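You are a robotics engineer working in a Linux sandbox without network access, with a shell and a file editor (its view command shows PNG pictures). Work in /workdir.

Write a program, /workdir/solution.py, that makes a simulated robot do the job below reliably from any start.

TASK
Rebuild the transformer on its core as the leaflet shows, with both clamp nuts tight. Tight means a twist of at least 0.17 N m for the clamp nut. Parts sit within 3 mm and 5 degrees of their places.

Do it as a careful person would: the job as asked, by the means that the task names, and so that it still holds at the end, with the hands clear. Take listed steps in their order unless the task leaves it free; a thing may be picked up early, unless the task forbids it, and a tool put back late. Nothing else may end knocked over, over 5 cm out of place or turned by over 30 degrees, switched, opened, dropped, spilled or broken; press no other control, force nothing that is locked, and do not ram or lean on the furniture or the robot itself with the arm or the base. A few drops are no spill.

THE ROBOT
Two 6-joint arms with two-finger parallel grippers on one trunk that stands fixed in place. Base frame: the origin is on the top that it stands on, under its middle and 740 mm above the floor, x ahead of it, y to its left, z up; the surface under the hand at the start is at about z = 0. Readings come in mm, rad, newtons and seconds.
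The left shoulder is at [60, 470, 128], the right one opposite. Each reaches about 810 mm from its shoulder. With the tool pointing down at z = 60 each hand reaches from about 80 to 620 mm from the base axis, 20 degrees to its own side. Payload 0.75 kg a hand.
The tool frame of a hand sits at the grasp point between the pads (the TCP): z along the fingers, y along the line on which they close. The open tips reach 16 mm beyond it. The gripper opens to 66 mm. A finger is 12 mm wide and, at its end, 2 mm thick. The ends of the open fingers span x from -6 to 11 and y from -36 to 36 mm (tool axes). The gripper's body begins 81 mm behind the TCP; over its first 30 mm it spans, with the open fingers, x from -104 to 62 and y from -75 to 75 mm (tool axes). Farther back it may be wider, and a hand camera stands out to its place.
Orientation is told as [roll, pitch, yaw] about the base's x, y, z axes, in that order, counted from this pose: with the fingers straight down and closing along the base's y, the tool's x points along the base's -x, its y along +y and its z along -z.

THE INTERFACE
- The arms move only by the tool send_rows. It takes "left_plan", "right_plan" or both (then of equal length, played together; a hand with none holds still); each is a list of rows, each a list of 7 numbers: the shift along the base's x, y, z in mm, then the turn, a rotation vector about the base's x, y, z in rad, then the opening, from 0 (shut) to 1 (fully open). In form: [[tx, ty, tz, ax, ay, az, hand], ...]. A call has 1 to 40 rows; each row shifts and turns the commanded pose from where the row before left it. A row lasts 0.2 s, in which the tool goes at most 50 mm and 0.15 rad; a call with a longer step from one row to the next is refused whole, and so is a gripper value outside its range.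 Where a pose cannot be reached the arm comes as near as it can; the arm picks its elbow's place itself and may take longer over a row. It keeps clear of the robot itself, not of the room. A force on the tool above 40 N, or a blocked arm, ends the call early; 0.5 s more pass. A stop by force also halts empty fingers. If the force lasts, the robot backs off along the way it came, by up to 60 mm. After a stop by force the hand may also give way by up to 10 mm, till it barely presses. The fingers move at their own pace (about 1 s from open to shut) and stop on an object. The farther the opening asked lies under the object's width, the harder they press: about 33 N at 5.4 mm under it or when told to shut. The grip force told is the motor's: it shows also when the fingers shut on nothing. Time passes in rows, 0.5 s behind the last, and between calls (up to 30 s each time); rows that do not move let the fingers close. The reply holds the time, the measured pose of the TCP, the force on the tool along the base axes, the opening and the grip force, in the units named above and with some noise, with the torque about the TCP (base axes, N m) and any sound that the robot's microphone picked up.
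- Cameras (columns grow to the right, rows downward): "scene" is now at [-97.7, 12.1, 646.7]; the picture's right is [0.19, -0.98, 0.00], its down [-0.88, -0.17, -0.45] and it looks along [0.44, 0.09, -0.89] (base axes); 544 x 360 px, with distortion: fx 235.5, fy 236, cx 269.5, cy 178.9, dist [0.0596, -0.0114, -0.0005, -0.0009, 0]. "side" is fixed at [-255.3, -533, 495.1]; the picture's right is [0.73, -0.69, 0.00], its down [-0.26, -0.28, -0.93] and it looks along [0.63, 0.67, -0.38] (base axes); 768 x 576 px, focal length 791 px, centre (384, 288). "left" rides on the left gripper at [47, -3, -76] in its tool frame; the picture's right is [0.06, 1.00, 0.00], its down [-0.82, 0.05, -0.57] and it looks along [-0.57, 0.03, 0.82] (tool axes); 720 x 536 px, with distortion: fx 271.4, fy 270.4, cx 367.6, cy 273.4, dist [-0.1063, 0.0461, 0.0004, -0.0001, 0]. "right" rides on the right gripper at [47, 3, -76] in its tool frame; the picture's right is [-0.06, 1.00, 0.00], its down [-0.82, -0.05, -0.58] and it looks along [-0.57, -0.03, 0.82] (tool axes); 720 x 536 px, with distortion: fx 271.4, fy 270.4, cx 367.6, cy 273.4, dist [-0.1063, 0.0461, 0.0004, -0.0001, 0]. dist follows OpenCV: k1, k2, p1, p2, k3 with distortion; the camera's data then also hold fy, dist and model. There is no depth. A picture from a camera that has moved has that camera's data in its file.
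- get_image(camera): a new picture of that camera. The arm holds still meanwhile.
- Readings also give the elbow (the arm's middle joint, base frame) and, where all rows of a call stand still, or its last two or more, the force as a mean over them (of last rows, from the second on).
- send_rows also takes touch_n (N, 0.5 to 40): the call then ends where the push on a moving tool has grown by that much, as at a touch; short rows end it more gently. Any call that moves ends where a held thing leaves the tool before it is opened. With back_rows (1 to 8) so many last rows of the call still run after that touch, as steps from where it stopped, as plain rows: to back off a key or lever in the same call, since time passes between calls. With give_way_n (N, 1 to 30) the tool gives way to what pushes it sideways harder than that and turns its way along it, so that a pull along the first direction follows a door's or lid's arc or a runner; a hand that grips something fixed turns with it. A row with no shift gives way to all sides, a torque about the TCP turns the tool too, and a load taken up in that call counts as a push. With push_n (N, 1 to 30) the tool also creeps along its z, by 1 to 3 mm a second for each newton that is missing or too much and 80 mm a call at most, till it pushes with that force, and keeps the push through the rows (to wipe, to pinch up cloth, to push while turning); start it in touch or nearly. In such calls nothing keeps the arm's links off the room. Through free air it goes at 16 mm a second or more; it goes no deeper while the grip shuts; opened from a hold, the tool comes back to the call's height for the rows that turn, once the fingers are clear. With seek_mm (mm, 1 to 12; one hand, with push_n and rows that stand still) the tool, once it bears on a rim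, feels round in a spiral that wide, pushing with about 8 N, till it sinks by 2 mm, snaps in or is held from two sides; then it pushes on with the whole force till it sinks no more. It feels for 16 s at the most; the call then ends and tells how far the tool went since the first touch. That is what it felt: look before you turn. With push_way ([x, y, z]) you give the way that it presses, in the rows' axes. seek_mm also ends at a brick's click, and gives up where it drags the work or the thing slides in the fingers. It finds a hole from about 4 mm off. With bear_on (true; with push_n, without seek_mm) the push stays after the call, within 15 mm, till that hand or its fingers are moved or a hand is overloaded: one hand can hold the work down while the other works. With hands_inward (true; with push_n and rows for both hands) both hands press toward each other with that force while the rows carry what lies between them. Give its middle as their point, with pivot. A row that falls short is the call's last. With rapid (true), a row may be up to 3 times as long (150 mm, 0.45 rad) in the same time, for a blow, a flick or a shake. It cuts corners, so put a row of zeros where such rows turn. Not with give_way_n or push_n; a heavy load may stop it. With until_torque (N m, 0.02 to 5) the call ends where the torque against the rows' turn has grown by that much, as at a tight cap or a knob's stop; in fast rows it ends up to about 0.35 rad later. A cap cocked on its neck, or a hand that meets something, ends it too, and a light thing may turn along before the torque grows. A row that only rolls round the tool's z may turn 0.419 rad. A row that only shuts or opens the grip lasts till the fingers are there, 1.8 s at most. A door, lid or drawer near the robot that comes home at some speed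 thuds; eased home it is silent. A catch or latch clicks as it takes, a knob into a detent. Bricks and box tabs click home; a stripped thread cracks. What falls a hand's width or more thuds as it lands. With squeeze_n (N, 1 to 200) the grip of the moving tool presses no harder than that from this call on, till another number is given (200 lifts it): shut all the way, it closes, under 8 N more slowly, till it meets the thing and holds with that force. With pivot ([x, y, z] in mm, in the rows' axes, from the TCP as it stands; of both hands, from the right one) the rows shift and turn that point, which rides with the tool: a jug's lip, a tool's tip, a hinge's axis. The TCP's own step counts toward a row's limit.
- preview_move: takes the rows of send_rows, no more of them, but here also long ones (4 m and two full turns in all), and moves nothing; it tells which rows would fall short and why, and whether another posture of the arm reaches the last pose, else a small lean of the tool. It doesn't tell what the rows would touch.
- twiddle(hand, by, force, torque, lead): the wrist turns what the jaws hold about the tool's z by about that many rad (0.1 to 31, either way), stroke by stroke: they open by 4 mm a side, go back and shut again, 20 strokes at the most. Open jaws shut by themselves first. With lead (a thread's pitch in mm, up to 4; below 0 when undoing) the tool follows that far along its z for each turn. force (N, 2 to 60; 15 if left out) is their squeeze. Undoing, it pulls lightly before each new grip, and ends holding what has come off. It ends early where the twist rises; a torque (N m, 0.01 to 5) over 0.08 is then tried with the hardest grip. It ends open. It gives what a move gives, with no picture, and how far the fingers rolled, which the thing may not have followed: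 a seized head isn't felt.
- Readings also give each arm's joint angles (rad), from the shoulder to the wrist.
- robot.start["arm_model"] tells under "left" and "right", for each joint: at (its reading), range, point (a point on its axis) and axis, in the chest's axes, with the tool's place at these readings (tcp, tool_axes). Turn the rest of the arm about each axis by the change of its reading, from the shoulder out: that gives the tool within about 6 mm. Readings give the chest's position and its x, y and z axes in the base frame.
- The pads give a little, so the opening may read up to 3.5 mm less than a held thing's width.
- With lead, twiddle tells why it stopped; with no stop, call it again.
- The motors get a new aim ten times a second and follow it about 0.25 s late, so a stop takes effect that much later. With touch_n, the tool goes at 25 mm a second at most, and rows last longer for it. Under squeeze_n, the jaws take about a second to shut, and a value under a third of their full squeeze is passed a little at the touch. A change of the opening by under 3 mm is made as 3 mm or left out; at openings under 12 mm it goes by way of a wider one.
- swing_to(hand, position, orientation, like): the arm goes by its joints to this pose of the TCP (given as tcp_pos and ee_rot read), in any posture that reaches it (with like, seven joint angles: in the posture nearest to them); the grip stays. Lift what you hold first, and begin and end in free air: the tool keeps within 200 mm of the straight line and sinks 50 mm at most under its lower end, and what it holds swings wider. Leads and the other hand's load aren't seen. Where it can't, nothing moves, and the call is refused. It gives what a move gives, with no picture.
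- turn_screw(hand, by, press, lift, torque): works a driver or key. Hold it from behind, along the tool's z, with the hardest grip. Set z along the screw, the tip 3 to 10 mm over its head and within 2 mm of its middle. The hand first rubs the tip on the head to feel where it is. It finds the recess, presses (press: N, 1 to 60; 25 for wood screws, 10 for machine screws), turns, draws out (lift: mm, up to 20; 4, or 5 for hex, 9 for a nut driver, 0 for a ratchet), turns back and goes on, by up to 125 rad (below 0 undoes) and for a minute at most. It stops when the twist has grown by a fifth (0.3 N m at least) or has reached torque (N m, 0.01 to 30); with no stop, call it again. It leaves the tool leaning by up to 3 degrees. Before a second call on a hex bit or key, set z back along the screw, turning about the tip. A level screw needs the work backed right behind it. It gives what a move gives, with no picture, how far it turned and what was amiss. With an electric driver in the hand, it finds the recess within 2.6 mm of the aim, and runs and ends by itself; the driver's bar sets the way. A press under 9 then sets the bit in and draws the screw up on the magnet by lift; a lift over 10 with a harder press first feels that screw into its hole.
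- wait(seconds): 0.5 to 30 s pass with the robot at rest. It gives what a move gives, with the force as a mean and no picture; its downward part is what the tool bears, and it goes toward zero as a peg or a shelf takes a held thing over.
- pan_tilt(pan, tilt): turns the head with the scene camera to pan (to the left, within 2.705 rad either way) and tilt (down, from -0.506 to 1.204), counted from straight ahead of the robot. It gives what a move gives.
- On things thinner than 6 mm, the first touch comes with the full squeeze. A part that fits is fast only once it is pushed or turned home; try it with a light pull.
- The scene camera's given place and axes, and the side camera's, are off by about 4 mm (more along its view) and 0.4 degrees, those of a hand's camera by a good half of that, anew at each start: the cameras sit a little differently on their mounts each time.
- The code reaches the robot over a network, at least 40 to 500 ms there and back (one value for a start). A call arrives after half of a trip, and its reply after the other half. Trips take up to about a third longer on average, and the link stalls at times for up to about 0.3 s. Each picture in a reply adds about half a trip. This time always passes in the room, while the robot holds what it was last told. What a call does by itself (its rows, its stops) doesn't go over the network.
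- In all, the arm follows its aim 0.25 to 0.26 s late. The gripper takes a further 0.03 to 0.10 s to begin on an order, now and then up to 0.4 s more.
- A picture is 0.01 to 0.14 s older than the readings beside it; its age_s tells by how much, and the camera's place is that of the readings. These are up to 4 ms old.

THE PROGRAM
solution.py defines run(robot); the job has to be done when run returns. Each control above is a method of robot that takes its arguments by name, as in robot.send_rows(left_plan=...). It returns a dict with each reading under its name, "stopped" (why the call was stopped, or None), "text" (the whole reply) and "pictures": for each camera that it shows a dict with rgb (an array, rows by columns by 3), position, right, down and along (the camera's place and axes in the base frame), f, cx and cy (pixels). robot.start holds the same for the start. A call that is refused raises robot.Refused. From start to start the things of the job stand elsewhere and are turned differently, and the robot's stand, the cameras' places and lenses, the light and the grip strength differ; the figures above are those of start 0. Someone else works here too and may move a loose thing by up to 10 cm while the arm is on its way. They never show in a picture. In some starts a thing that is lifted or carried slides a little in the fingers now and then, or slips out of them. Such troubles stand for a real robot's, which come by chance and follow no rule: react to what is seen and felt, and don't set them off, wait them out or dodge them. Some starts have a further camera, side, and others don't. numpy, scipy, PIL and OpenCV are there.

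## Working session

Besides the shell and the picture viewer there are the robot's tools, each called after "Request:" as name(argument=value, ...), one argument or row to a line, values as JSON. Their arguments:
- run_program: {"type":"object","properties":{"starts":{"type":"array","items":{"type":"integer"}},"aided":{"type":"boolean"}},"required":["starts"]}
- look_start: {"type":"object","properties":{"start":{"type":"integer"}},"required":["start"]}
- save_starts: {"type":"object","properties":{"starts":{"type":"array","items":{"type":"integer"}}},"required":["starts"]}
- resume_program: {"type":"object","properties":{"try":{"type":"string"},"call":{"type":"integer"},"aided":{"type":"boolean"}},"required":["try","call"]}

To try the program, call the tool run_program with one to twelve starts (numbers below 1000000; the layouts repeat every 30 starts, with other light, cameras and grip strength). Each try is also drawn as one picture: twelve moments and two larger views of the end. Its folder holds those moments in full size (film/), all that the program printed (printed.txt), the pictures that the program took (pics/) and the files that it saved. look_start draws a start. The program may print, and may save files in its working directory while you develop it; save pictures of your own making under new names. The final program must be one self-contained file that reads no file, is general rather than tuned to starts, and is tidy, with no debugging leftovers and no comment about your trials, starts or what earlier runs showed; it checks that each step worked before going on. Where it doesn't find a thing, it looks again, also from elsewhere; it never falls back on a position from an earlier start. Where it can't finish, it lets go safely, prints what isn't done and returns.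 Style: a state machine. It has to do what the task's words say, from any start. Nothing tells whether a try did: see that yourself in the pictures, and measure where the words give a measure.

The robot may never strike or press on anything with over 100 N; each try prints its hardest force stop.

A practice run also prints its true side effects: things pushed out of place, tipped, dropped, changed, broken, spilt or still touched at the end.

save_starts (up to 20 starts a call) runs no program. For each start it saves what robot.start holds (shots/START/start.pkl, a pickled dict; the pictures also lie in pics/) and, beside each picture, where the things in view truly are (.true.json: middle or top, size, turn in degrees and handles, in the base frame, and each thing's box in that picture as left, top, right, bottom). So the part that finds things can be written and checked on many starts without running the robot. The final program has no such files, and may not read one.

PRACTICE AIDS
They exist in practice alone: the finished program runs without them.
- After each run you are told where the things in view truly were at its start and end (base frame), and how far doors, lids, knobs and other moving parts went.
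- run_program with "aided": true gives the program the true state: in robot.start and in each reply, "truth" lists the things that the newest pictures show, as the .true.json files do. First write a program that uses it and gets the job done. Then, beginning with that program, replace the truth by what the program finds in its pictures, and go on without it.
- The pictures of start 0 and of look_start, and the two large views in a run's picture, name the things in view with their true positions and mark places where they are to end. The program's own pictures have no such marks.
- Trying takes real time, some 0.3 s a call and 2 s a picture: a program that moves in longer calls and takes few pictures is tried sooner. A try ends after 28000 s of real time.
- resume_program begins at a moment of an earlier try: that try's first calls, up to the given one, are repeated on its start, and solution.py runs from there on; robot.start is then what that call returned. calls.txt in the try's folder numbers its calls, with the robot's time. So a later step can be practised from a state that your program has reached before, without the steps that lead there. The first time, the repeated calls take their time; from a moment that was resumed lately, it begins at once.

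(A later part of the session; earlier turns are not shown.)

```bash
cd /workdir && cat src/a_geometry.py src/b_shapes.py src/f_world.py
```

```text
import math
from collections import namedtuple
from contextlib import suppress
from enum import Enum, auto
from functools import cached_property, lru_cache

import cv2
import numpy as np
from scipy.spatial import ConvexHull, cKDTree
from scipy.spatial.transform import Rotation

UP = np.array([0.0, 0.0, 1.0])
DOWN = np.diag([-1.0, 1.0, -1.0])          # tool axes with the fingers straight down
QUARTER = math.pi / 2
rad, norm = math.radians, np.linalg.norm


# ---------------------------------------------------------------- geometry

def rotation(vector):
    return cv2.Rodrigues(np.asarray(vector, float))[0]


def rotvec(matrix):
    return Rotation.from_matrix(matrix[:3, :3]).as_rotvec()


def pose(place=(0, 0, 0), axes=None):
    T = np.eye(4)
    T[:3, 3] = place
    if axes is not None:
        T[:3, :3] = axes
    return T


def flat_pose(x, y, yaw, z=0.0):
    return pose((x, y, z), rotation((0, 0, yaw)))


def tool_pose(place, yaw, lean=(0, 0)):
    """A pose with the fingers down, turned by yaw and then leaned by a level rotation vector."""
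    return pose(place, rotation((*lean, 0)) @ rotation((0, 0, yaw)) @ DOWN)


def inverse(T):
    return pose(-T[:3, :3].T @ T[:3, 3], T[:3, :3].T)


def apply(T, points):
    return np.asarray(points, float) @ T[:3, :3].T + T[:3, 3]


def shifted(T, shift):
    return pose(T[:3, 3] + shift, T[:3, :3])


def at_height(T, z):
    return pose((*T[:2, 3], z), T[:3, :3])


def yaw_of(T):
    return math.atan2(T[1, 0], T[0, 0])


def lean_of(T):
    """Angle between a frame's z axis and the vertical line."""
    return math.acos(min(1.0, abs(T[2, 2])))


def wrap(angle, period=2 * math.pi):
    return (angle + period / 2) % period - period / 2


def unit(v):
    return v / np.maximum(norm(v, axis=-1, keepdims=True), 1e-9)


def difference(goal, now):
    """Shift and rotation vector that take one pose to the other."""
    return np.r_[goal[:3, 3] - now[:3, 3], rotvec(goal[:3, :3] @ now[:3, :3].T)]


def stepped(T, step):
    return pose(T[:3, 3] + step[:3], rotation(step[3:]) @ T[:3, :3])


def screw(twist):
    """The rigid motion of a twist (velocity of the origin, angular velocity)."""
    v, w = twist[:3], twist[3:]
    angle = max(norm(w), 1e-6)
    wv = np.cross(w, v)
    return pose(v + wv * (1 - math.cos(angle)) / angle ** 2
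                + np.cross(w, wv) * (angle - math.sin(angle)) / angle ** 3, rotation(w))


def freedoms(frame, sigmas):
    """Twists along and about a frame's axes, each scaled by its standard deviation (mm, degrees)."""
    axes, origin = frame[:3, :3].T, frame[:3, 3]
    shifts = [np.r_[a, 0, 0, 0] * s for a, s in zip(axes, sigmas[:3]) if s]
    turns = [np.r_[np.cross(origin, a), a] * rad(s) for a, s in zip(axes, sigmas[3:]) if s]
    return np.array(shifts + turns)


# ---------------------------------------------------------------- models of the parts

TABLE, FINGER, PLATE, IRON, STEEL, COPPER, TAPE, BLACK = range(8)
DARK = np.array([0, 1, 1, 1, 0, 0, 0, 1])            # materials that are always darker than the table
REDNESS = np.array([0, 0, 0, 0, 0, 1, -1, 0])        # materials that stand out by being red or blue


def rectangle(x0, x1, y0, y1):
    return [(x0, y0), (x1, y0), (x1, y1), (x0, y1)]


def circle(x, y, r, n=24):
    return [(x + r * math.cos(a), y + r * math.sin(a)) for a in np.arange(n) * 2 * math.pi / n]


class Shape:
    """A rigid body made of convex solids, with sample points along its edges."""

    def __init__(self, spacing=2.0):
        self.spacing = spacing
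        self.solids = []                    # (planes, material, corner points)
        self.edges = np.zeros((0, 13))      # point, tangent, two face normals, 1 for a mark on a face
        self.repeat = None                  # the shift by which the stripes of laminated iron repeat

    def hull(self, points, material):
        planes = np.unique(ConvexHull(points).equations.round(5), axis=0)
        self.solids.append((planes, material, np.asarray(points, float)))
        return self

    def line(self, a, b, n1, n2, mark=0):
        a, b = np.asarray(a, float), np.asarray(b, float)
        count = max(1, int(norm(b - a) / self.spacing + 0.4321))
        rows = [np.r_[a + (b - a) * (i + 0.5) / count, unit(b - a), n1, n2, mark] for i in range(count)]
        self.edges = np.vstack([self.edges, rows])

    def prism(self, outline, z0, z1, material, edges=True):
        """An upright prism over a counter-clockwise outline."""
        corners = np.c_[outline, np.zeros(len(outline))]
        self.hull(np.vstack([corners + z0 * UP, corners + z1 * UP]), material)
        following = np.roll(corners, -1, axis=0)
        sides = unit(np.cross(following - corners, UP))
        for i in range(len(corners) if edges else 0):
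            self.line(corners[i] + z1 * UP, following[i] + z1 * UP, sides[i], UP)
            self.line(corners[i] + z0 * UP, following[i] + z0 * UP, sides[i], -UP)
            self.line(corners[i] + z0 * UP, corners[i] + z1 * UP, sides[i], sides[i - 1])
        return self

    def hole(self, x, y, z, r):
        """The rim of a round hole in a top face."""
        rim = np.c_[circle(x, y, r, 20), np.full(20, z)]
        for a, b in zip(rim, np.roll(rim, -1, axis=0)):
            self.line(a, b, UP, UP, mark=1)
        return self

    def corners(self):
        return np.vstack([points for _, _, points in self.solids])

    def lowest(self, T):
        return apply(T, self.corners())[:, 2].min()

    @cached_property
    def height(self):
        return self.corners()[:, 2].max()

    def tipped(self, turn):
        """The pose in which it stands over the origin after this turn."""
        corners = self.corners() @ rotation(turn).T
        middle = (corners.min(0) + corners.max(0)) / 2
        return pose((-middle[0], -middle[1], -corners[:, 2].min()), rotation(turn))

    def on_edge(self, turn):
        """The same body after a turn, as a shape of its own."""
        T, shape = self.tipped(turn), Shape(self.spacing)
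        for _, material, points in self.solids:
            shape.hull(apply(T, points), material)
        directions = self.edges[:, 3:12].reshape(-1, 3, 3) @ T[:3, :3].T
        shape.edges = np.c_[apply(T, self.edges[:, :3]), directions.reshape(-1, 9), self.edges[:, 12]]
        return shape

    @cached_property
    def cloud(self):
        """Points all over the surface."""
        clouds = [self.corners(), self.edges[::2, :3]]
        for planes, _, corners in self.solids:
            low, high = corners.min(0), corners.max(0)
            step = 2 * self.spacing + 1
            axes = [np.linspace(a, b, int((b - a) / step) + 2) for a, b in zip(low, high)]
            points = np.stack(np.meshgrid(*axes), -1).reshape(-1, 3)
            heights = points @ planes[:, :3].T + planes[:, 3]
            height, face = heights.max(1), planes[heights.argmax(1), :3]
            keep = (height < 0.01) & (height > -step / 1.5) & (face[:, 2] > -0.9)
            clouds.append((points - height[:, None] * face)[keep])
        return np.vstack(clouds)

    def clearance(self, T, cloud):
        """The distance, up to 40 mm, from this shape at a pose to the nearest point of a cloud."""
        local = apply(inverse(T), cloud[abs(cloud[:, :2] - T[:2, 3]).max(1) < 220])
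        gaps = [40.0]
        for planes, _, corners in self.solids:
            near = local[((local > corners.min(0) - 40) & (local < corners.max(0) + 40)).all(1)]
            gaps.append((near @ planes[:, :3].T + planes[:, 3]).max(1).min(initial=40))
        return min(gaps)


def cast(bodies, origin, rays):
    """Distance, material and face normal that each ray meets first among posed shapes."""
    depth = np.full(len(rays), np.inf)
    material = np.full(len(rays), TABLE)
    normal = np.zeros((len(rays), 3))
    for shape, T in bodies:
        start, ways = apply(inverse(T), origin), rays @ T[:3, :3]
        for planes, kind, _ in shape.solids:
            slope = ways @ planes[:, :3].T
            reach = -(planes[:, :3] @ start + planes[:, 3]) / np.where(slope == 0, 1e-12, slope)
            entries = np.where(slope < 0, reach, -np.inf)
            entry, leave = entries.max(1), np.where(slope < 0, np.inf, reach).min(1)
            hit = np.flatnonzero((entry < leave) & (entry > 0) & (entry < depth))
            depth[hit], material[hit] = entry[hit], kind
            normal[hit] = planes[entries[hit].argmax(1), :3] @ T[:3, :3].T
    return depth, material, normal


def finger_shape(opening):
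    """Both fingers in the tool frame."""
    blade = [(7, 0, 17), (-4, 0, 17), (7, 2, 17), (-4, 2, 17),
             (23, 6, -45), (-28, 7, -50), (21, 23, -43), (-26, 23, -50)]
    root = [(x, y, z) for x, z in ((27, -46), (29, -54), (16, -64), (0, -81), (-31, -81), (-31, -52), (18, -42))
            for y in (6, 29)]
    shape = Shape()
    for side in (1, -1):
        for points in (blade, root):
            shape.hull((np.array(points, float) + (0, opening / 2, 0)) * (1, side, 1), FINGER)
    return shape


@lru_cache(maxsize=None)
def hand_shape(opening):
    """The fingers, their rail, the wrist and the brackets of the cameras."""
    shape = finger_shape(opening)
    for outline, z0, z1 in ((rectangle(-34, 34, -72, 72), -115, -75), (rectangle(-42, 36, -36, 36), -225, -110),
                            (rectangle(30, 64, -18, 18), -100, -64), (rectangle(-106, -30, -26, 26), -150, -96)):
        shape.prism(outline, z0, z1, FINGER, edges=False)
    return shape


def finger_edges():
    """Those edges of the wide open fingers that stand out in the hand's camera."""
    shape = Shape(1.5)
    for side in (1, -1):
        corners = np.array([(6.15, 33.38, 17.73), (-2.23, 33.38, 17.73), (6.15, 41.21, 17.73),
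                            (-28, 40.82, -50), (20, 56, -38), (20, 40.82, -38)]) * (1, side, 1)
        near, far, outer, far_root, outer_root, _ = corners
        shape.hull(corners, BLACK)
        facing = (0.7, 0, -0.7)
        for a, b, share in ((far, far_root, 0.7), (outer, outer_root, 0.55), (near, far, 1)):
            shape.line(a, a + share * (b - a), facing, facing, mark=1)
    return shape


def core_shape():
    shape = Shape().prism(rectangle(-88, 88, -42, 42), 0, 6, PLATE).prism(rectangle(-48, 48, -16, 16), 6, 22, IRON)
    for x0, x1 in ((-48, -32), (-16, 16), (32, 48)):
        shape.prism(rectangle(x0, x1, -16, 16), 22, LEG_TOP, IRON)
    for x in (-STUD_X, STUD_X):
        shape.prism(circle(x, 0, 2.9), 6, STUD_TOP - 1.2, STEEL)
        shape.prism(circle(x, 0, 1.9), STUD_TOP - 1.2, STUD_TOP, STEEL)
    return shape


def winding_shape(material):
    corner = [(25 + 6 * math.cos(a), 23 + 6 * math.sin(a)) for a in np.linspace(0, math.pi / 2, 5)]
    end = [(17, -29), *((x, -y) for x, y in corner[::-1]), *corner, (17, 29)]
    shape = Shape()
    for side in (1, -1):
        shape.prism(side * np.array(end), 0, 19, material)
        shape.prism(side * np.array(rectangle(-17, 17, 17, 29)), 0, 19, material)
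    return shape


def block_shape(length, width, height, material):
    outline = rectangle(-length / 2, length / 2, -width / 2, width / 2)
    shape = Shape(1.5).prism(outline, 0, height, material)
    shape.repeat = np.array([0, 4, 0]) if material == IRON else None
    return shape


def nut_shape(wheel, collar):
    """A knurled wheel and a narrower collar, each between two heights."""
    shape = Shape(1.5).prism(circle(0, 0, 12.33, 36), *wheel, BLACK).hole(0, 0, 14, 3.3)
    return shape.prism(circle(0, 0, 7.5, 16), *collar, BLACK, edges=collar > wheel)


def leaflet_shape():
    """The leaflet on its stand; the origin is in the middle of its lower edge, x points behind it."""
    return Shape(4).hull([(x, y, z) for x, z in ((0, 0), (135, 265), (192, 0)) for y in (-210, 210)], STEEL)


def stand_shape(shoulders):
    """The feet of the arms and the head's pole."""
    shape = Shape(4).prism(circle(0, 0, 52, 12), 0, 80, FINGER, edges=False)
    shape.hull([(*p, z) for x, z in ((0, 80), (-107, 420)) for p in circle(x, 0, 26, 8)], FINGER)
    for x, y, _ in shoulders:
        shape.prism(circle(x, y, 122, 12), 0, 25, FINGER, edges=False)
        shape.prism(circle(x, y, 85, 12), 25, 140, FINGER, edges=False)
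    return shape


LEG_TOP, STUD_X, STUD_TOP = 70, 68, 106
SHAPES = {
    "leaflet": leaflet_shape(),
    "core": core_shape(),
    "bare winding": winding_shape(COPPER),
    "taped winding": winding_shape(TAPE),
    "shunt": block_shape(14, 40, 9, IRON),
    "yoke": block_shape(96, 32, 16, IRON),
    "clamp bar": block_shape(160, 24, 10, STEEL).hole(-STUD_X, 0, 9.5, 4).hole(STUD_X, 0, 9.5, 4),
    "nut": nut_shape((4, 14), (0, 4)),
    "yoke on edge": block_shape(96, 16, 32, BLACK),
    "clamp bar on edge": block_shape(160, 10, 24, STEEL),
    "shunt on edge": block_shape(9, 40, 14, IRON),
    "nut upside down": nut_shape((0, 10), (10, 14)),
    "nut on edge": nut_shape((0, 10), (10, 14)).on_edge((0, QUARTER, 0)),
}


# ---------------------------------------------------------------- what is known of the table

PARTS = ("bare winding", "taped winding", "yoke", "clamp bar", "shunt", "shunt", "nut", "nut")
HEAD_ERRORS = (4, 4, 6, 0.4, 0.4, 0.4)
GOOD_FIT = {"core": 0.45, "bare winding": 0.4, "taped winding": 0.4, "yoke": 0.27, "clamp bar": 0.42,
            "shunt": 0.33, "nut": 0.3}


class Thing:
    """A thing lies on the table, or it rides on a carrier: a hand or the core."""

    def __init__(self, kind, belief):
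        self.kind, self.belief = kind, belief
        self.lie = kind                     # the name of its shape as it lies now
        self.index = belief.add(np.array([400, 0, 0]), np.ones(3))
        self.found = False
        self.doubts = 0                     # times in a row that it was not where it was looked for
        self.inspected = False              # seen from close by where it lies now
        self.fallen = False                 # it isn't known which side is up
        self.carrier, self.riding = None, None
        self.seat = None
        self.twist = None                   # what a nut held when it was tightened

    @property
    def shape(self):
        return SHAPES[self.lie]

    @property
    def pose(self):
        if self.carrier is None:
            return flat_pose(*self.belief.mean[self.index])
        return (self.carrier.tool if isinstance(self.carrier, Arm) else self.carrier.pose) @ self.riding

    def lay(self, place, sigmas, source, twists, ray=UP):
        """It lies at this place, as told by a camera or a hand whose errors move it by these twists."""
        shifts = twists[:, :3] + np.cross(twists[:, 3:], (*place[:2], 0))
        shifts -= np.outer(shifts[:, 2], ray / ray[2])
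        self.belief.derive(self.index, place, sigmas, source, np.c_[shifts[:, :2], twists[:, 5]].T)
        self.found, self.inspected, self.carrier = True, False, None

    def stir(self, size=1.0):
        """It may have been pushed a little."""
        self.belief.loosen(self.index, size * np.array([0.6, 0.6, 0.01]))

    def lose(self, fallen=False):
        """It isn't where it was thought to be; that place is kept as the first one to search."""
        self.belief.reset(self.index, (*self.pose[:2, 3], yaw_of(self.pose)), np.ones(3))
        self.found, self.carrier, self.seat, self.twist = False, None, None, None
        self.doubts += 1
        self.fallen = self.kind != "core" and (fallen or self.doubts > 1)


class World:
    """The arms and the things, kept up to date from the pictures."""

    def __init__(self, robot):
        self.robot, self.belief = robot, Belief()
        self.arms = [Arm(robot, side, self.belief) for side in ("left", "right")]
        self.head = self.belief.add(np.zeros(6), np.ones(6))
        self.stand = stand_shape([arm.chain.shoulder for arm in self.arms])
        self.leaflet, self.core, *self.parts = (Thing(kind, self.belief) for kind in ("leaflet", "core", *PARTS))
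        for arm in self.arms:
            view = View(robot.start["pictures"][arm.side])
            self.sight_fingers(arm, view)

    def bodies(self, without=()):
        things = (self.leaflet, self.core, *self.parts)
        placed = [thing for thing in things if thing.found and (thing.carrier is not self.core or self.core.found)]
        return [(thing.shape, thing.pose) for thing in placed if thing not in without]

    def obstacles(self, without=()):
        return np.vstack([self.stand.cloud, *(apply(T, shape.cloud) for shape, T in self.bodies(without))])

    def loose(self):
        return [thing for thing in (self.core, *self.parts) if thing.carrier is None]

    def missing(self):
        return [thing for thing in self.loose() if not thing.found]

    def riders(self, carrier):
        return [part for part in self.parts if part.carrier is carrier]

    def load(self, arm):
        return next(iter(self.riders(arm)), None)

    def survey_from_head(self):
        view = View(self.robot.get_image(camera="scene")["pictures"]["scene"])
        twists = freedoms(view.camera, HEAD_ERRORS)
        view.camera = screw(self.belief.mean[self.head] @ twists) @ view.camera
        T = find_leaflet(view)
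        self.leaflet.lay((*T[:2, 3], yaw_of(T)), (4, 4, 0.02), self.head, twists, T[:3, 3] - view.camera[:3, 3])
        sought = [thing for thing in self.loose() if (thing is not self.core if thing.found else thing.doubts < 3)]
        self.survey(view, sought, self.head, twists, [], (0.6, 0.6, 0.6, 0.6))

    def survey_from_hand(self, arm, view):
        fingers = (finger_shape(arm.opening), arm.tool)
        self.survey(view, self.missing(), arm.index, arm.camera_twists, [fingers], (0.7, 0.7, 0.7, 0.85))

    def survey(self, view, sought, source, twists, hands, least_scores):
        """Look for things over the whole view; those still near their known places are left as they are."""
        bodies = [(self.stand, np.eye(4)), *hands, *self.bodies(sought)]
        places = Survey(view, bodies).find([thing.kind for thing in sought], least_scores)
        gap = lambda thing, place: norm(thing.pose[:2, 3] - place[1:3]) if thing.found else 500
        pairs = [(thing, place) for thing in sought for place in places if place[0] == thing.kind]
        while pairs:
            thing, place = min(pairs, key=lambda pair: gap(*pair))
            pairs = [pair for pair in pairs if pair[0] is not thing and pair[1] is not place]
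            if gap(thing, place) > 12:
                thing.lay(place[1:4], (3, 3, 0.08), source, twists, (*place[1:3], 0) - view.camera[:3, 3])

    def sight_fingers(self, arm, view):
        """The fingers in the hand's own picture tell how its camera is mounted."""
        view.camera = arm.camera
        index, twists = arm.index[6:], -arm.camera_twists[6:]
        free = self.belief.spread(index, twists, freedoms(view.camera, (0.3, 0.3, 0.3, 0.05, 0.05, 0.05)))
        fit = search(view, finger_edges(), arm.tool, free)
        if fit.score > 0.6:
            self.belief.update(index, twists, free, fit)

    def screens(self, arm, without):
        """The bodies that may hide a thing from a hand's camera."""
        near = [(shape, T) for shape, T in self.bodies(without) if norm(T[:2, 3] - arm.tool[:2, 3]) < 300]
        return [(finger_shape(arm.opening), arm.tool), *near]

    def sight(self, arm, view, thing, least=None):
        """Fit a thing that stands on the table. Gives its pose as this arm has it here, or None."""
        T = thing.pose
        index = np.r_[arm.index, thing.index]
        twists = np.vstack([-arm.camera_twists, freedoms(pose(T[:3, 3]), (1, 1, 0, 0, 0, math.degrees(1)))])
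        free = self.belief.spread(index, twists, freedoms(view.camera, PICTURE_NOISE))
        riders = self.riders(thing)
        screens, attached = self.screens(arm, [thing, *riders]), [(part.shape, part.riding) for part in riders]
        fit = search(view, thing.shape, T, free, screens, attached)
        if "winding" in thing.kind and not thing.inspected:
            turned = search(view, thing.shape, T @ flat_pose(0, 0, math.pi / 2), free, screens)
            if turned.score > fit.score:
                fit = turned
                self.belief.mean[thing.index[2]] += math.pi / 2
        if fit.score < (least or GOOD_FIT[thing.kind]) or fit.count < 25:
            return None
        seen = inverse(view.camera) @ fit.pose
        self.belief.update(index, twists, free, fit)
        view.camera = arm.camera
        return view.camera @ seen

    def sight_core(self, arm, view):
        """Like sight; a poor fit is tried again with room for a push."""
        seen = self.sight(arm, view, self.core, 0.6)
        if seen is None:
            self.core.stir(8)
            seen = self.sight(arm, view, self.core)
        return seen

    def fit_near(self, arm, view, part, T, free):
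        return search(view, part.shape, T, free, self.screens(arm, [part]))

    def sight_near(self, arm, view, part, T, free, least=None):
        """Fit a part that is off the table near this pose. Gives its pose, or None."""
        fit = self.fit_near(arm, view, part, T, free)
        return fit.pose if fit.score > (least or GOOD_FIT[part.kind]) and fit.count > 15 else None

    def weigh_lies(self, arm, view, part, guesses):
        """Fit each guess (merit, lie, pose) at how a fallen part lies to one more view; with none, begin them."""
        sigmas = (1, 1, 0.4, 0, 0, 2) if guesses else (6, 6, 0, 0, 0, 15)
        guesses = guesses or [(0, lie, part.pose @ flat_pose(0, 0, turn * QUARTER / 2)) for lie in SHAPES
                              if lie.startswith(part.kind) for turn in range(8 if lie == "nut on edge" else 1)]
        weighed = []
        for merit, lie, T in guesses:
            fit = search(view, SHAPES[lie], T, freedoms(T, sigmas), self.screens(arm, [part]))
            weighed.append((merit + fit.score - 0.004 * fit.amounts @ fit.amounts, lie, fit.pose))
        return sorted(weighed, key=lambda guess: -guess[0])[:5]
```

```bash
cd /workdir && cat src/g_plan.py src/d_chain.py
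```

```text
# ---------------------------------------------------------------- planning

# A part's place on the core: x along the core, z of its underside, and the z at which it begins to go on.
Seat = namedtuple("Seat", "kind x z entry")
SEATS = (Seat("bare winding", 0, 22.7, 70.7), Seat("shunt", -24, 41.7, 70.7), Seat("shunt", 24, 41.7, 70.7),
         Seat("taped winding", 0, 50.7, 70.7), Seat("yoke", 0, 70.7, 70.7), Seat("clamp bar", 0, 86.7, STUD_TOP),
         Seat("nut", -STUD_X, 96.7, STUD_TOP), Seat("nut", STUD_X, 96.7, STUD_TOP))

# Where the fingers can take each kind: x, y, height of their tips, yaw, width, cost.
# A part is fitted with a hold that costs nothing; the others only serve to bring it nearer.
WINDING_HOLDS = [(0, 0, 6, 0, 58, 0), (0, 23, 6, 0, 12, 1), (0, -23, 6, 0, 12, 1),
                 (24, 0, 6, QUARTER, 14, 1), (-24, 0, 6, QUARTER, 14, 1)]
HOLDS = {
    "core": [(0, 0, 28, 0, 32, 0)],
    "bare winding": WINDING_HOLDS,
    "taped winding": WINDING_HOLDS,
    "yoke": [(0, 0, 4, 0, 32, 0), (14, 0, 4, 0, 32, 2), (-14, 0, 4, 0, 32, 2)],
    "clamp bar": [(0, 0, 2.5, 0, 24, 0), (18, 0, 2.5, 0, 24, 2), (-18, 0, 2.5, 0, 24, 2)],
    "shunt": [(0, 0, 2.5, 0, 40, 0), (0, 0, 2.5, QUARTER, 14, 0.1)],
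    "nut": [(0, 0, 3, yaw, 23.6, 0) for yaw in np.arange(6) * math.pi / 6],
    "yoke on edge": [(0, 0, 19, 0, 16, 0)],
    "clamp bar on edge": [(0, 0, 13, 0, 10, 0)],
    "shunt on edge": [(0, 0, 7, QUARTER, 9, 0)],
    "nut upside down": [(0, 0, 2.5, yaw, 23.6, 0) for yaw in np.arange(6) * math.pi / 6],
    "nut on edge": [(-3.5, 0, 4, 0, 23.6, 0)],
}
# Turns that set a fallen part right. A block is tipped till it falls flat; a nut is turned by a quarter at a time.
TURNS = {
    "yoke on edge": [(0.75, 0, 0), (-0.75, 0, 0)],
    "clamp bar on edge": [(0.7, 0, 0), (-0.7, 0, 0)],
    "shunt on edge": [(0, 0.87, 0), (0, -0.87, 0)],
    "nut upside down": [QUARTER * np.array([math.sin(a), -math.cos(a), 0]) for a in np.arange(12) * math.pi / 6],
    "nut on edge": [(0, QUARTER, 0)],
}
PAD = np.array([0, 0, 13.0])                # the middle of the pads in the tool's frame
TIP = 17.7
GRIP_POINT = np.array([0.8, 0, TIP])        # between the fingertips, near the axis that the wrist rolls about
WEIGHTS = {"bare winding": 3.0, "taped winding": 3.0, "yoke": 3.8, "clamp bar": 3.0}
NEAR_RADIUS, FAR_RADIUS = 290, 528          # the ring round a shoulder in which parts are fitted best
MOST_MISFIT = 17                            # how far outside that ring they still can be
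RELAY_COST = 2.5

Grasp = namedtuple("Grasp", "pose width opening cost fitting")
# One trip of a thing: to its seat (target in the core's frame), or, with no seat, to a target on the table.
Trip = namedtuple("Trip", "cost arm thing grasp target seat sliding", defaults=(None, False))


@lru_cache(maxsize=None)
def grasps(lie):
    """Tool poses in a thing's frame, upright and leaned about the line on which the fingers close."""
    found = []
    for x, y, tip, yaw, width, cost in HOLDS[lie]:
        for half in (0, math.pi):
            for lean in (0, 12, -12, 24, -24, 36, -36, 46, -46):
                contact = tool_pose((x, y, tip + TIP - PAD[2] + abs(lean) / 15), yaw + half)
                G = contact @ pose(axes=rotation((0, rad(lean), 0))) @ pose(-PAD)
                opening = min(66, round(width) + (14 if width < 20 else 18))
                found.append(Grasp(G, width, opening, cost + (lean / 22) ** 2, cost == 0 and lean == 0))
    return sorted(found, key=lambda grasp: grasp.cost)


def fitting_grasps(kind):
    return [grasp for grasp in grasps(kind) if grasp.fitting]


def effort(arm, T, opening, cloud, weight, rise=12, margin=10):
    """What it costs to work at a tool pose, coming from above; infinite if the hand can't get there."""
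    strain = arm.strain(shifted(T, rise * UP), weight)
    if strain == math.inf or hand_shape(0).lowest(T) < 0.5:
        return math.inf
    gap = min(hand_shape(opening).clearance(arm.within_reach(shifted(T, z * UP)), cloud) for z in (0, 35, 70, 110))
    return math.inf if gap < 1.5 else strain + 4 * max(0, 1 - gap / margin) ** 2


def cheapest(options):
    """The option whose first entry is lowest, or None if there is no finite one."""
    return min((option for option in options if option[0] < math.inf), key=lambda option: option[0], default=None)


class Planner:
    """Chooses arms, grasps and the places where one arm leaves a part for the other."""

    def __init__(self, world):
        self.world = world

    def takes(self, thing, arms=None, choice=None, lifting=True):
        """(cost, arm, grasp) for each way to take a thing where it lies, cheapest first."""
        ways, cloud, weight = [], self.world.obstacles([thing]), lifting * WEIGHTS.get(thing.kind, 0)
        for arm in arms or self.world.arms:
            for grasp in choice or grasps(thing.lie):
                if sum(cost < grasp.cost for cost, way, _ in ways if way is arm) >= 4:
                    break
                cost = effort(arm, thing.pose @ grasp.pose, grasp.opening, cloud, weight)
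                ways.append((grasp.cost + cost, arm, grasp))
        return sorted((way for way in ways if way[0] < math.inf), key=lambda way: way[0])

    def fitting(self, arm, G, opening, seat, cloud):
        """(cost, pose on the core) for the best way round to seat a part that is held with the tool at G."""
        yaws = np.arange(8) * math.pi / 4 if seat.kind == "nut" else (0, math.pi)
        targets = [flat_pose(seat.x, 0, yaw, seat.z) for yaw in yaws]
        return cheapest((3 * effort(arm, self.world.core.pose @ target @ G, opening, cloud, WEIGHTS.get(seat.kind, 0),
                                    seat.entry - seat.z + 10, 3), target) for target in targets)

    def next_trip(self, seat):
        """The trip that brings a part straight to this seat, or else nearer to the arm that can seat it."""
        world, trips = self.world, []
        parts = [part for part in world.parts if part.kind == seat.kind and part.found and not part.seat]
        parts = [part for part in parts if part.carrier] or parts
        if any(part.lie != part.kind for part in parts):
            return self.turn_trip(next(part for part in parts if part.lie != part.kind))
        upright = fitting_grasps(seat.kind)
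        cloud = world.obstacles()
        fits = [(self.fitting(arm, upright[0].pose, upright[0].opening, seat, cloud), arm) for arm in world.arms]
        fits = {arm: fit[0] for fit, arm in fits if fit}
        for part in parts if fits else ():
            for cost, arm, grasp in self.takes(part, list(fits), upright):
                trips.append(Trip(cost + fits[arm], arm, part, grasp, None, seat))
        builder = min(fits, key=fits.get, default=None)
        if builder and all(trip.cost > RELAY_COST + fits[builder] for trip in trips):
            relays = (self.relay(part, builder) or self.slide_trip(part) for part in parts)
            trips += [trip._replace(cost=trip.cost + RELAY_COST + fits[builder]) for trip in relays if trip]
        return cheapest(trips)

    def nut_trip(self, nut):
        """The trip to a nut that is on its stud but not yet tight."""
        takes = self.takes(nut, choice=fitting_grasps("nut"))
        return cheapest(Trip(cost, arm, nut, grasp, flat_pose(nut.seat.x, 0, 0, nut.seat.z), nut.seat)
                        for cost, arm, grasp in takes)

    def free_spots(self, part, cloud, arms):
        """(cost, pose) for the best places to put a part down where these arms reach it with ease."""
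        spots = GRID[56:-56:8, 40:-80:8].reshape(-1, 2)
        room = cKDTree(cloud[:, :2]).query(spots)[0] - abs(part.shape.corners()[:, 1]).max()
        costs = (np.maximum(70 - room, 0) / 45) ** 2 + norm(spots - part.pose[:2, 3], axis=1) / 3000
        for arm in arms:
            costs += (np.maximum(abs(norm(spots - arm.chain.shoulder[:2], axis=1) - 420) - 80, 0) / 70) ** 2
        return [(costs[k], flat_pose(*spots[k], yaw)) for k in np.argsort(costs)[:40]
                for yaw in np.arange(12) * math.pi / 6]

    def relay(self, part, taker, reserved=(), takes=None):
        """A trip to a free place on the table where the taker can pick the part up."""
        cloud, weight = np.vstack([self.world.obstacles([part]), *reserved]), WEIGHTS.get(part.kind, 0)
        work = lambda arm, T, grasp: effort(arm, T @ grasp.pose, grasp.opening, cloud, weight, margin=20)
        best = None
        for cost, arm, grasp in (takes or self.takes(part))[:4]:
            for more, T in self.free_spots(part, cloud, (arm, taker)):
                if best and best.cost < cost + more + 0.3:
                    break
                total = cost + more + work(arm, T, grasp)
                if total < math.inf and part.shape.clearance(T, cloud) > 14:
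                    total += min(work(taker, T, upright) for upright in fitting_grasps(part.lie)[:4])
                    best = cheapest([Trip(total, arm, part, grasp, T), *([best] if best else [])])
        return best

    def turn_trip(self, part):
        """The trip that turns a fallen part toward its right side, or first brings it to where that can be done."""
        cloud, weight, best = self.world.obstacles([part]), WEIGHTS.get(part.kind, 0), None
        for tilt in map(part.shape.tipped, TURNS[part.lie]):
            choice = [grasp for grasp in grasps(part.lie) if (tilt @ grasp.pose)[2, 2] < -0.63]
            for cost, arm, grasp in self.takes(part, choice=choice)[:4]:
                for more, T in self.free_spots(part, cloud, [arm]):
                    if best and best.cost < cost + more + 0.3:
                        break
                    total = cost + more + effort(arm, T @ tilt @ grasp.pose, grasp.opening, cloud, weight, margin=25)
                    if total < math.inf and part.shape.clearance(T @ tilt, cloud) > 35:
                        best = cheapest([Trip(total, arm, part, grasp, T @ tilt), *([best] if best else [])])
        return best or cheapest(filter(None, (self.relay(part, arm) for arm in self.world.arms)))

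    def misfit(self, thing, poses):
        """For poses of a thing, how far its middle, or the worst of the core's studs, is outside the arms' rings."""
        places = [(x, 0, 0) for x in ((-STUD_X, 0, STUD_X) if thing.kind == "core" else (0,))]
        points = np.array([apply(T, places)[:, :2] for T in poses])
        radii = np.array([norm(points - arm.chain.shoulder[:2], axis=2) for arm in self.world.arms])
        return np.maximum(radii - FAR_RADIUS, NEAR_RADIUS - radii).min(0).max(1)

    def slide_trip(self, thing):
        """The trip that drags a heavy thing to where the arms can work on it, or first clears its way."""
        world, start = self.world, thing.pose
        shifts = np.arange(-160, 161, 8)
        steps = np.stack(np.meshgrid(shifts, shifts, (0, 0.2, -0.2, 0.4, -0.4)), -1).reshape(-1, 3)
        moved = lambda step: stepped(start, np.array([*step[:2], 0, 0, 0, step[2]]))
        misfit = self.misfit(thing, [moved(step) for step in steps])
        rank = (norm(steps[:, :2], axis=1) / 45) ** 2 + 2 * abs(steps[:, 2]) + (np.maximum(misfit, 0) / 8) ** 2
        rank[(misfit > MOST_MISFIT / 2) | (norm(steps[:, :2], axis=1) < 10)] = math.inf
        cloud, takes = world.obstacles([thing]), self.takes(thing, lifting=False)
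        movable = [part for part in world.parts if part.found and not part.carrier and part is not thing]
        fixed = cKDTree(world.obstacles([thing, *movable, *world.riders(thing)]))
        best = None
        for k in np.argsort(rank)[:300]:
            if best and best[0] < rank[k]:
                break
            swept = np.vstack([apply(moved(steps[k] * share), thing.shape.cloud)
                               for share in np.linspace(0, 1.15, 7)[1:]])
            if fixed.query(swept, distance_upper_bound=10)[0].min() < 10:
                continue
            blocking = [part for part in movable if part.shape.clearance(part.pose, swept) < 8]
            for cost, arm, grasp in takes[:4]:
                cost += rank[k] + 4 * len(blocking) + max(
                    effort(arm, moved(steps[k] * share) @ grasp.pose, grasp.opening, cloud, 0) for share in (0.5, 1))
                trip = Trip(cost, arm, thing, grasp, moved(steps[k]), sliding=True)
                best = cheapest([(cost, trip, blocking, swept), *([best] if best else [])])
        if best is None:
            return None
        _, trip, blocking, swept = best
        return self.relay(blocking[0], trip.arm, [swept]) if blocking else trip

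# ---------------------------------------------------------------- the arms

def turn_between(axis, u, v):
    """The angle about an axis that takes the direction u to v."""
    return math.atan2(axis @ np.cross(u, v), u @ v - (axis @ u) * (axis @ v))


class Chain:
    """Forward and inverse kinematics of one six-joint arm with a spherical wrist."""

    def __init__(self, model, chest):
        real = [i for i, axis in enumerate(model["axis"]) if any(axis)]
        self.at, self.range = np.array(model["at"])[real], np.array(model["range"])[real]
        self.axes = unit(np.array(model["axis"])[real])
        self.points = np.array(model["point"])[real] + chest
        u, _, v = np.linalg.svd(np.array(model["tool_axes"]).T)
        self.tool = pose(np.array(model["tcp"]) + chest, u @ v)
        self.shoulder = self.points[1]

    def links(self, q):
        """The rigid motion of each link from the model's posture."""
        moves = [np.eye(4)]
        for axis, point, angle in zip(self.axes, self.points, q - self.at):
            R = rotation(axis * angle)
            moves.append(moves[-1] @ pose(point - R @ point, R))
        return moves[1:]

    def forward(self, q):
        return self.links(q)[-1] @ self.tool

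    def twists(self, q):
        """Each joint's twist in the base frame."""
        moves = self.links(q)
        axes = np.array([T[:3, :3] @ a for T, a in zip(moves, self.axes)])
        points = np.array([apply(T, p) for T, p in zip(moves, self.points)])
        return np.c_[np.cross(points, axes), axes]

    def jacobian(self, q):
        """How the joints shift the TCP and turn the tool."""
        twists = self.twists(q)
        return np.c_[twists[:, :3] + np.cross(twists[:, 3:], self.forward(q)[:3, 3]), twists[:, 3:]].T

    def wrist(self, T):
        return apply(T @ inverse(self.tool), self.points[4])

    def solve(self, T):
        """Joint angles for a tool pose, elbow up; the arm is left stretched for a pose out of reach."""
        a, (_, shoulder, elbow, _, wrist, _) = self.axes, self.points
        upper, fore, goal = elbow - shoulder, wrist - elbow, self.wrist(T) - shoulder
        t0 = turn_between(a[0], upper + fore, goal)
        bend = turn_between(a[2], upper, fore)
        cosine = (goal @ goal - upper @ upper - fore @ fore) / (2 * norm(upper) * norm(fore))
        t2 = math.copysign(math.acos(np.clip(cosine, -1, 1)), bend) - bend
        t1 = turn_between(a[1], upper + rotation(a[2] * t2) @ fore, rotation(-a[0] * t0) @ goal)
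        arm = rotation(a[0] * t0) @ rotation(a[1] * t1) @ rotation(a[2] * t2)
        rest = arm.T @ T[:3, :3] @ self.tool[:3, :3].T
        bend = turn_between(a[4], a[3], a[5])
        t4 = math.copysign(math.acos(np.clip(a[3] @ rest @ a[5], -1, 1)), bend) - bend
        t3 = turn_between(a[3], rotation(a[4] * t4) @ a[5], rest @ a[5])
        t5 = turn_between(a[5], a[4], (rotation(a[3] * t3) @ rotation(a[4] * t4)).T @ rest @ a[4])
        return wrap(self.at + (t0, t1, t2, t3, t4, t5))
```

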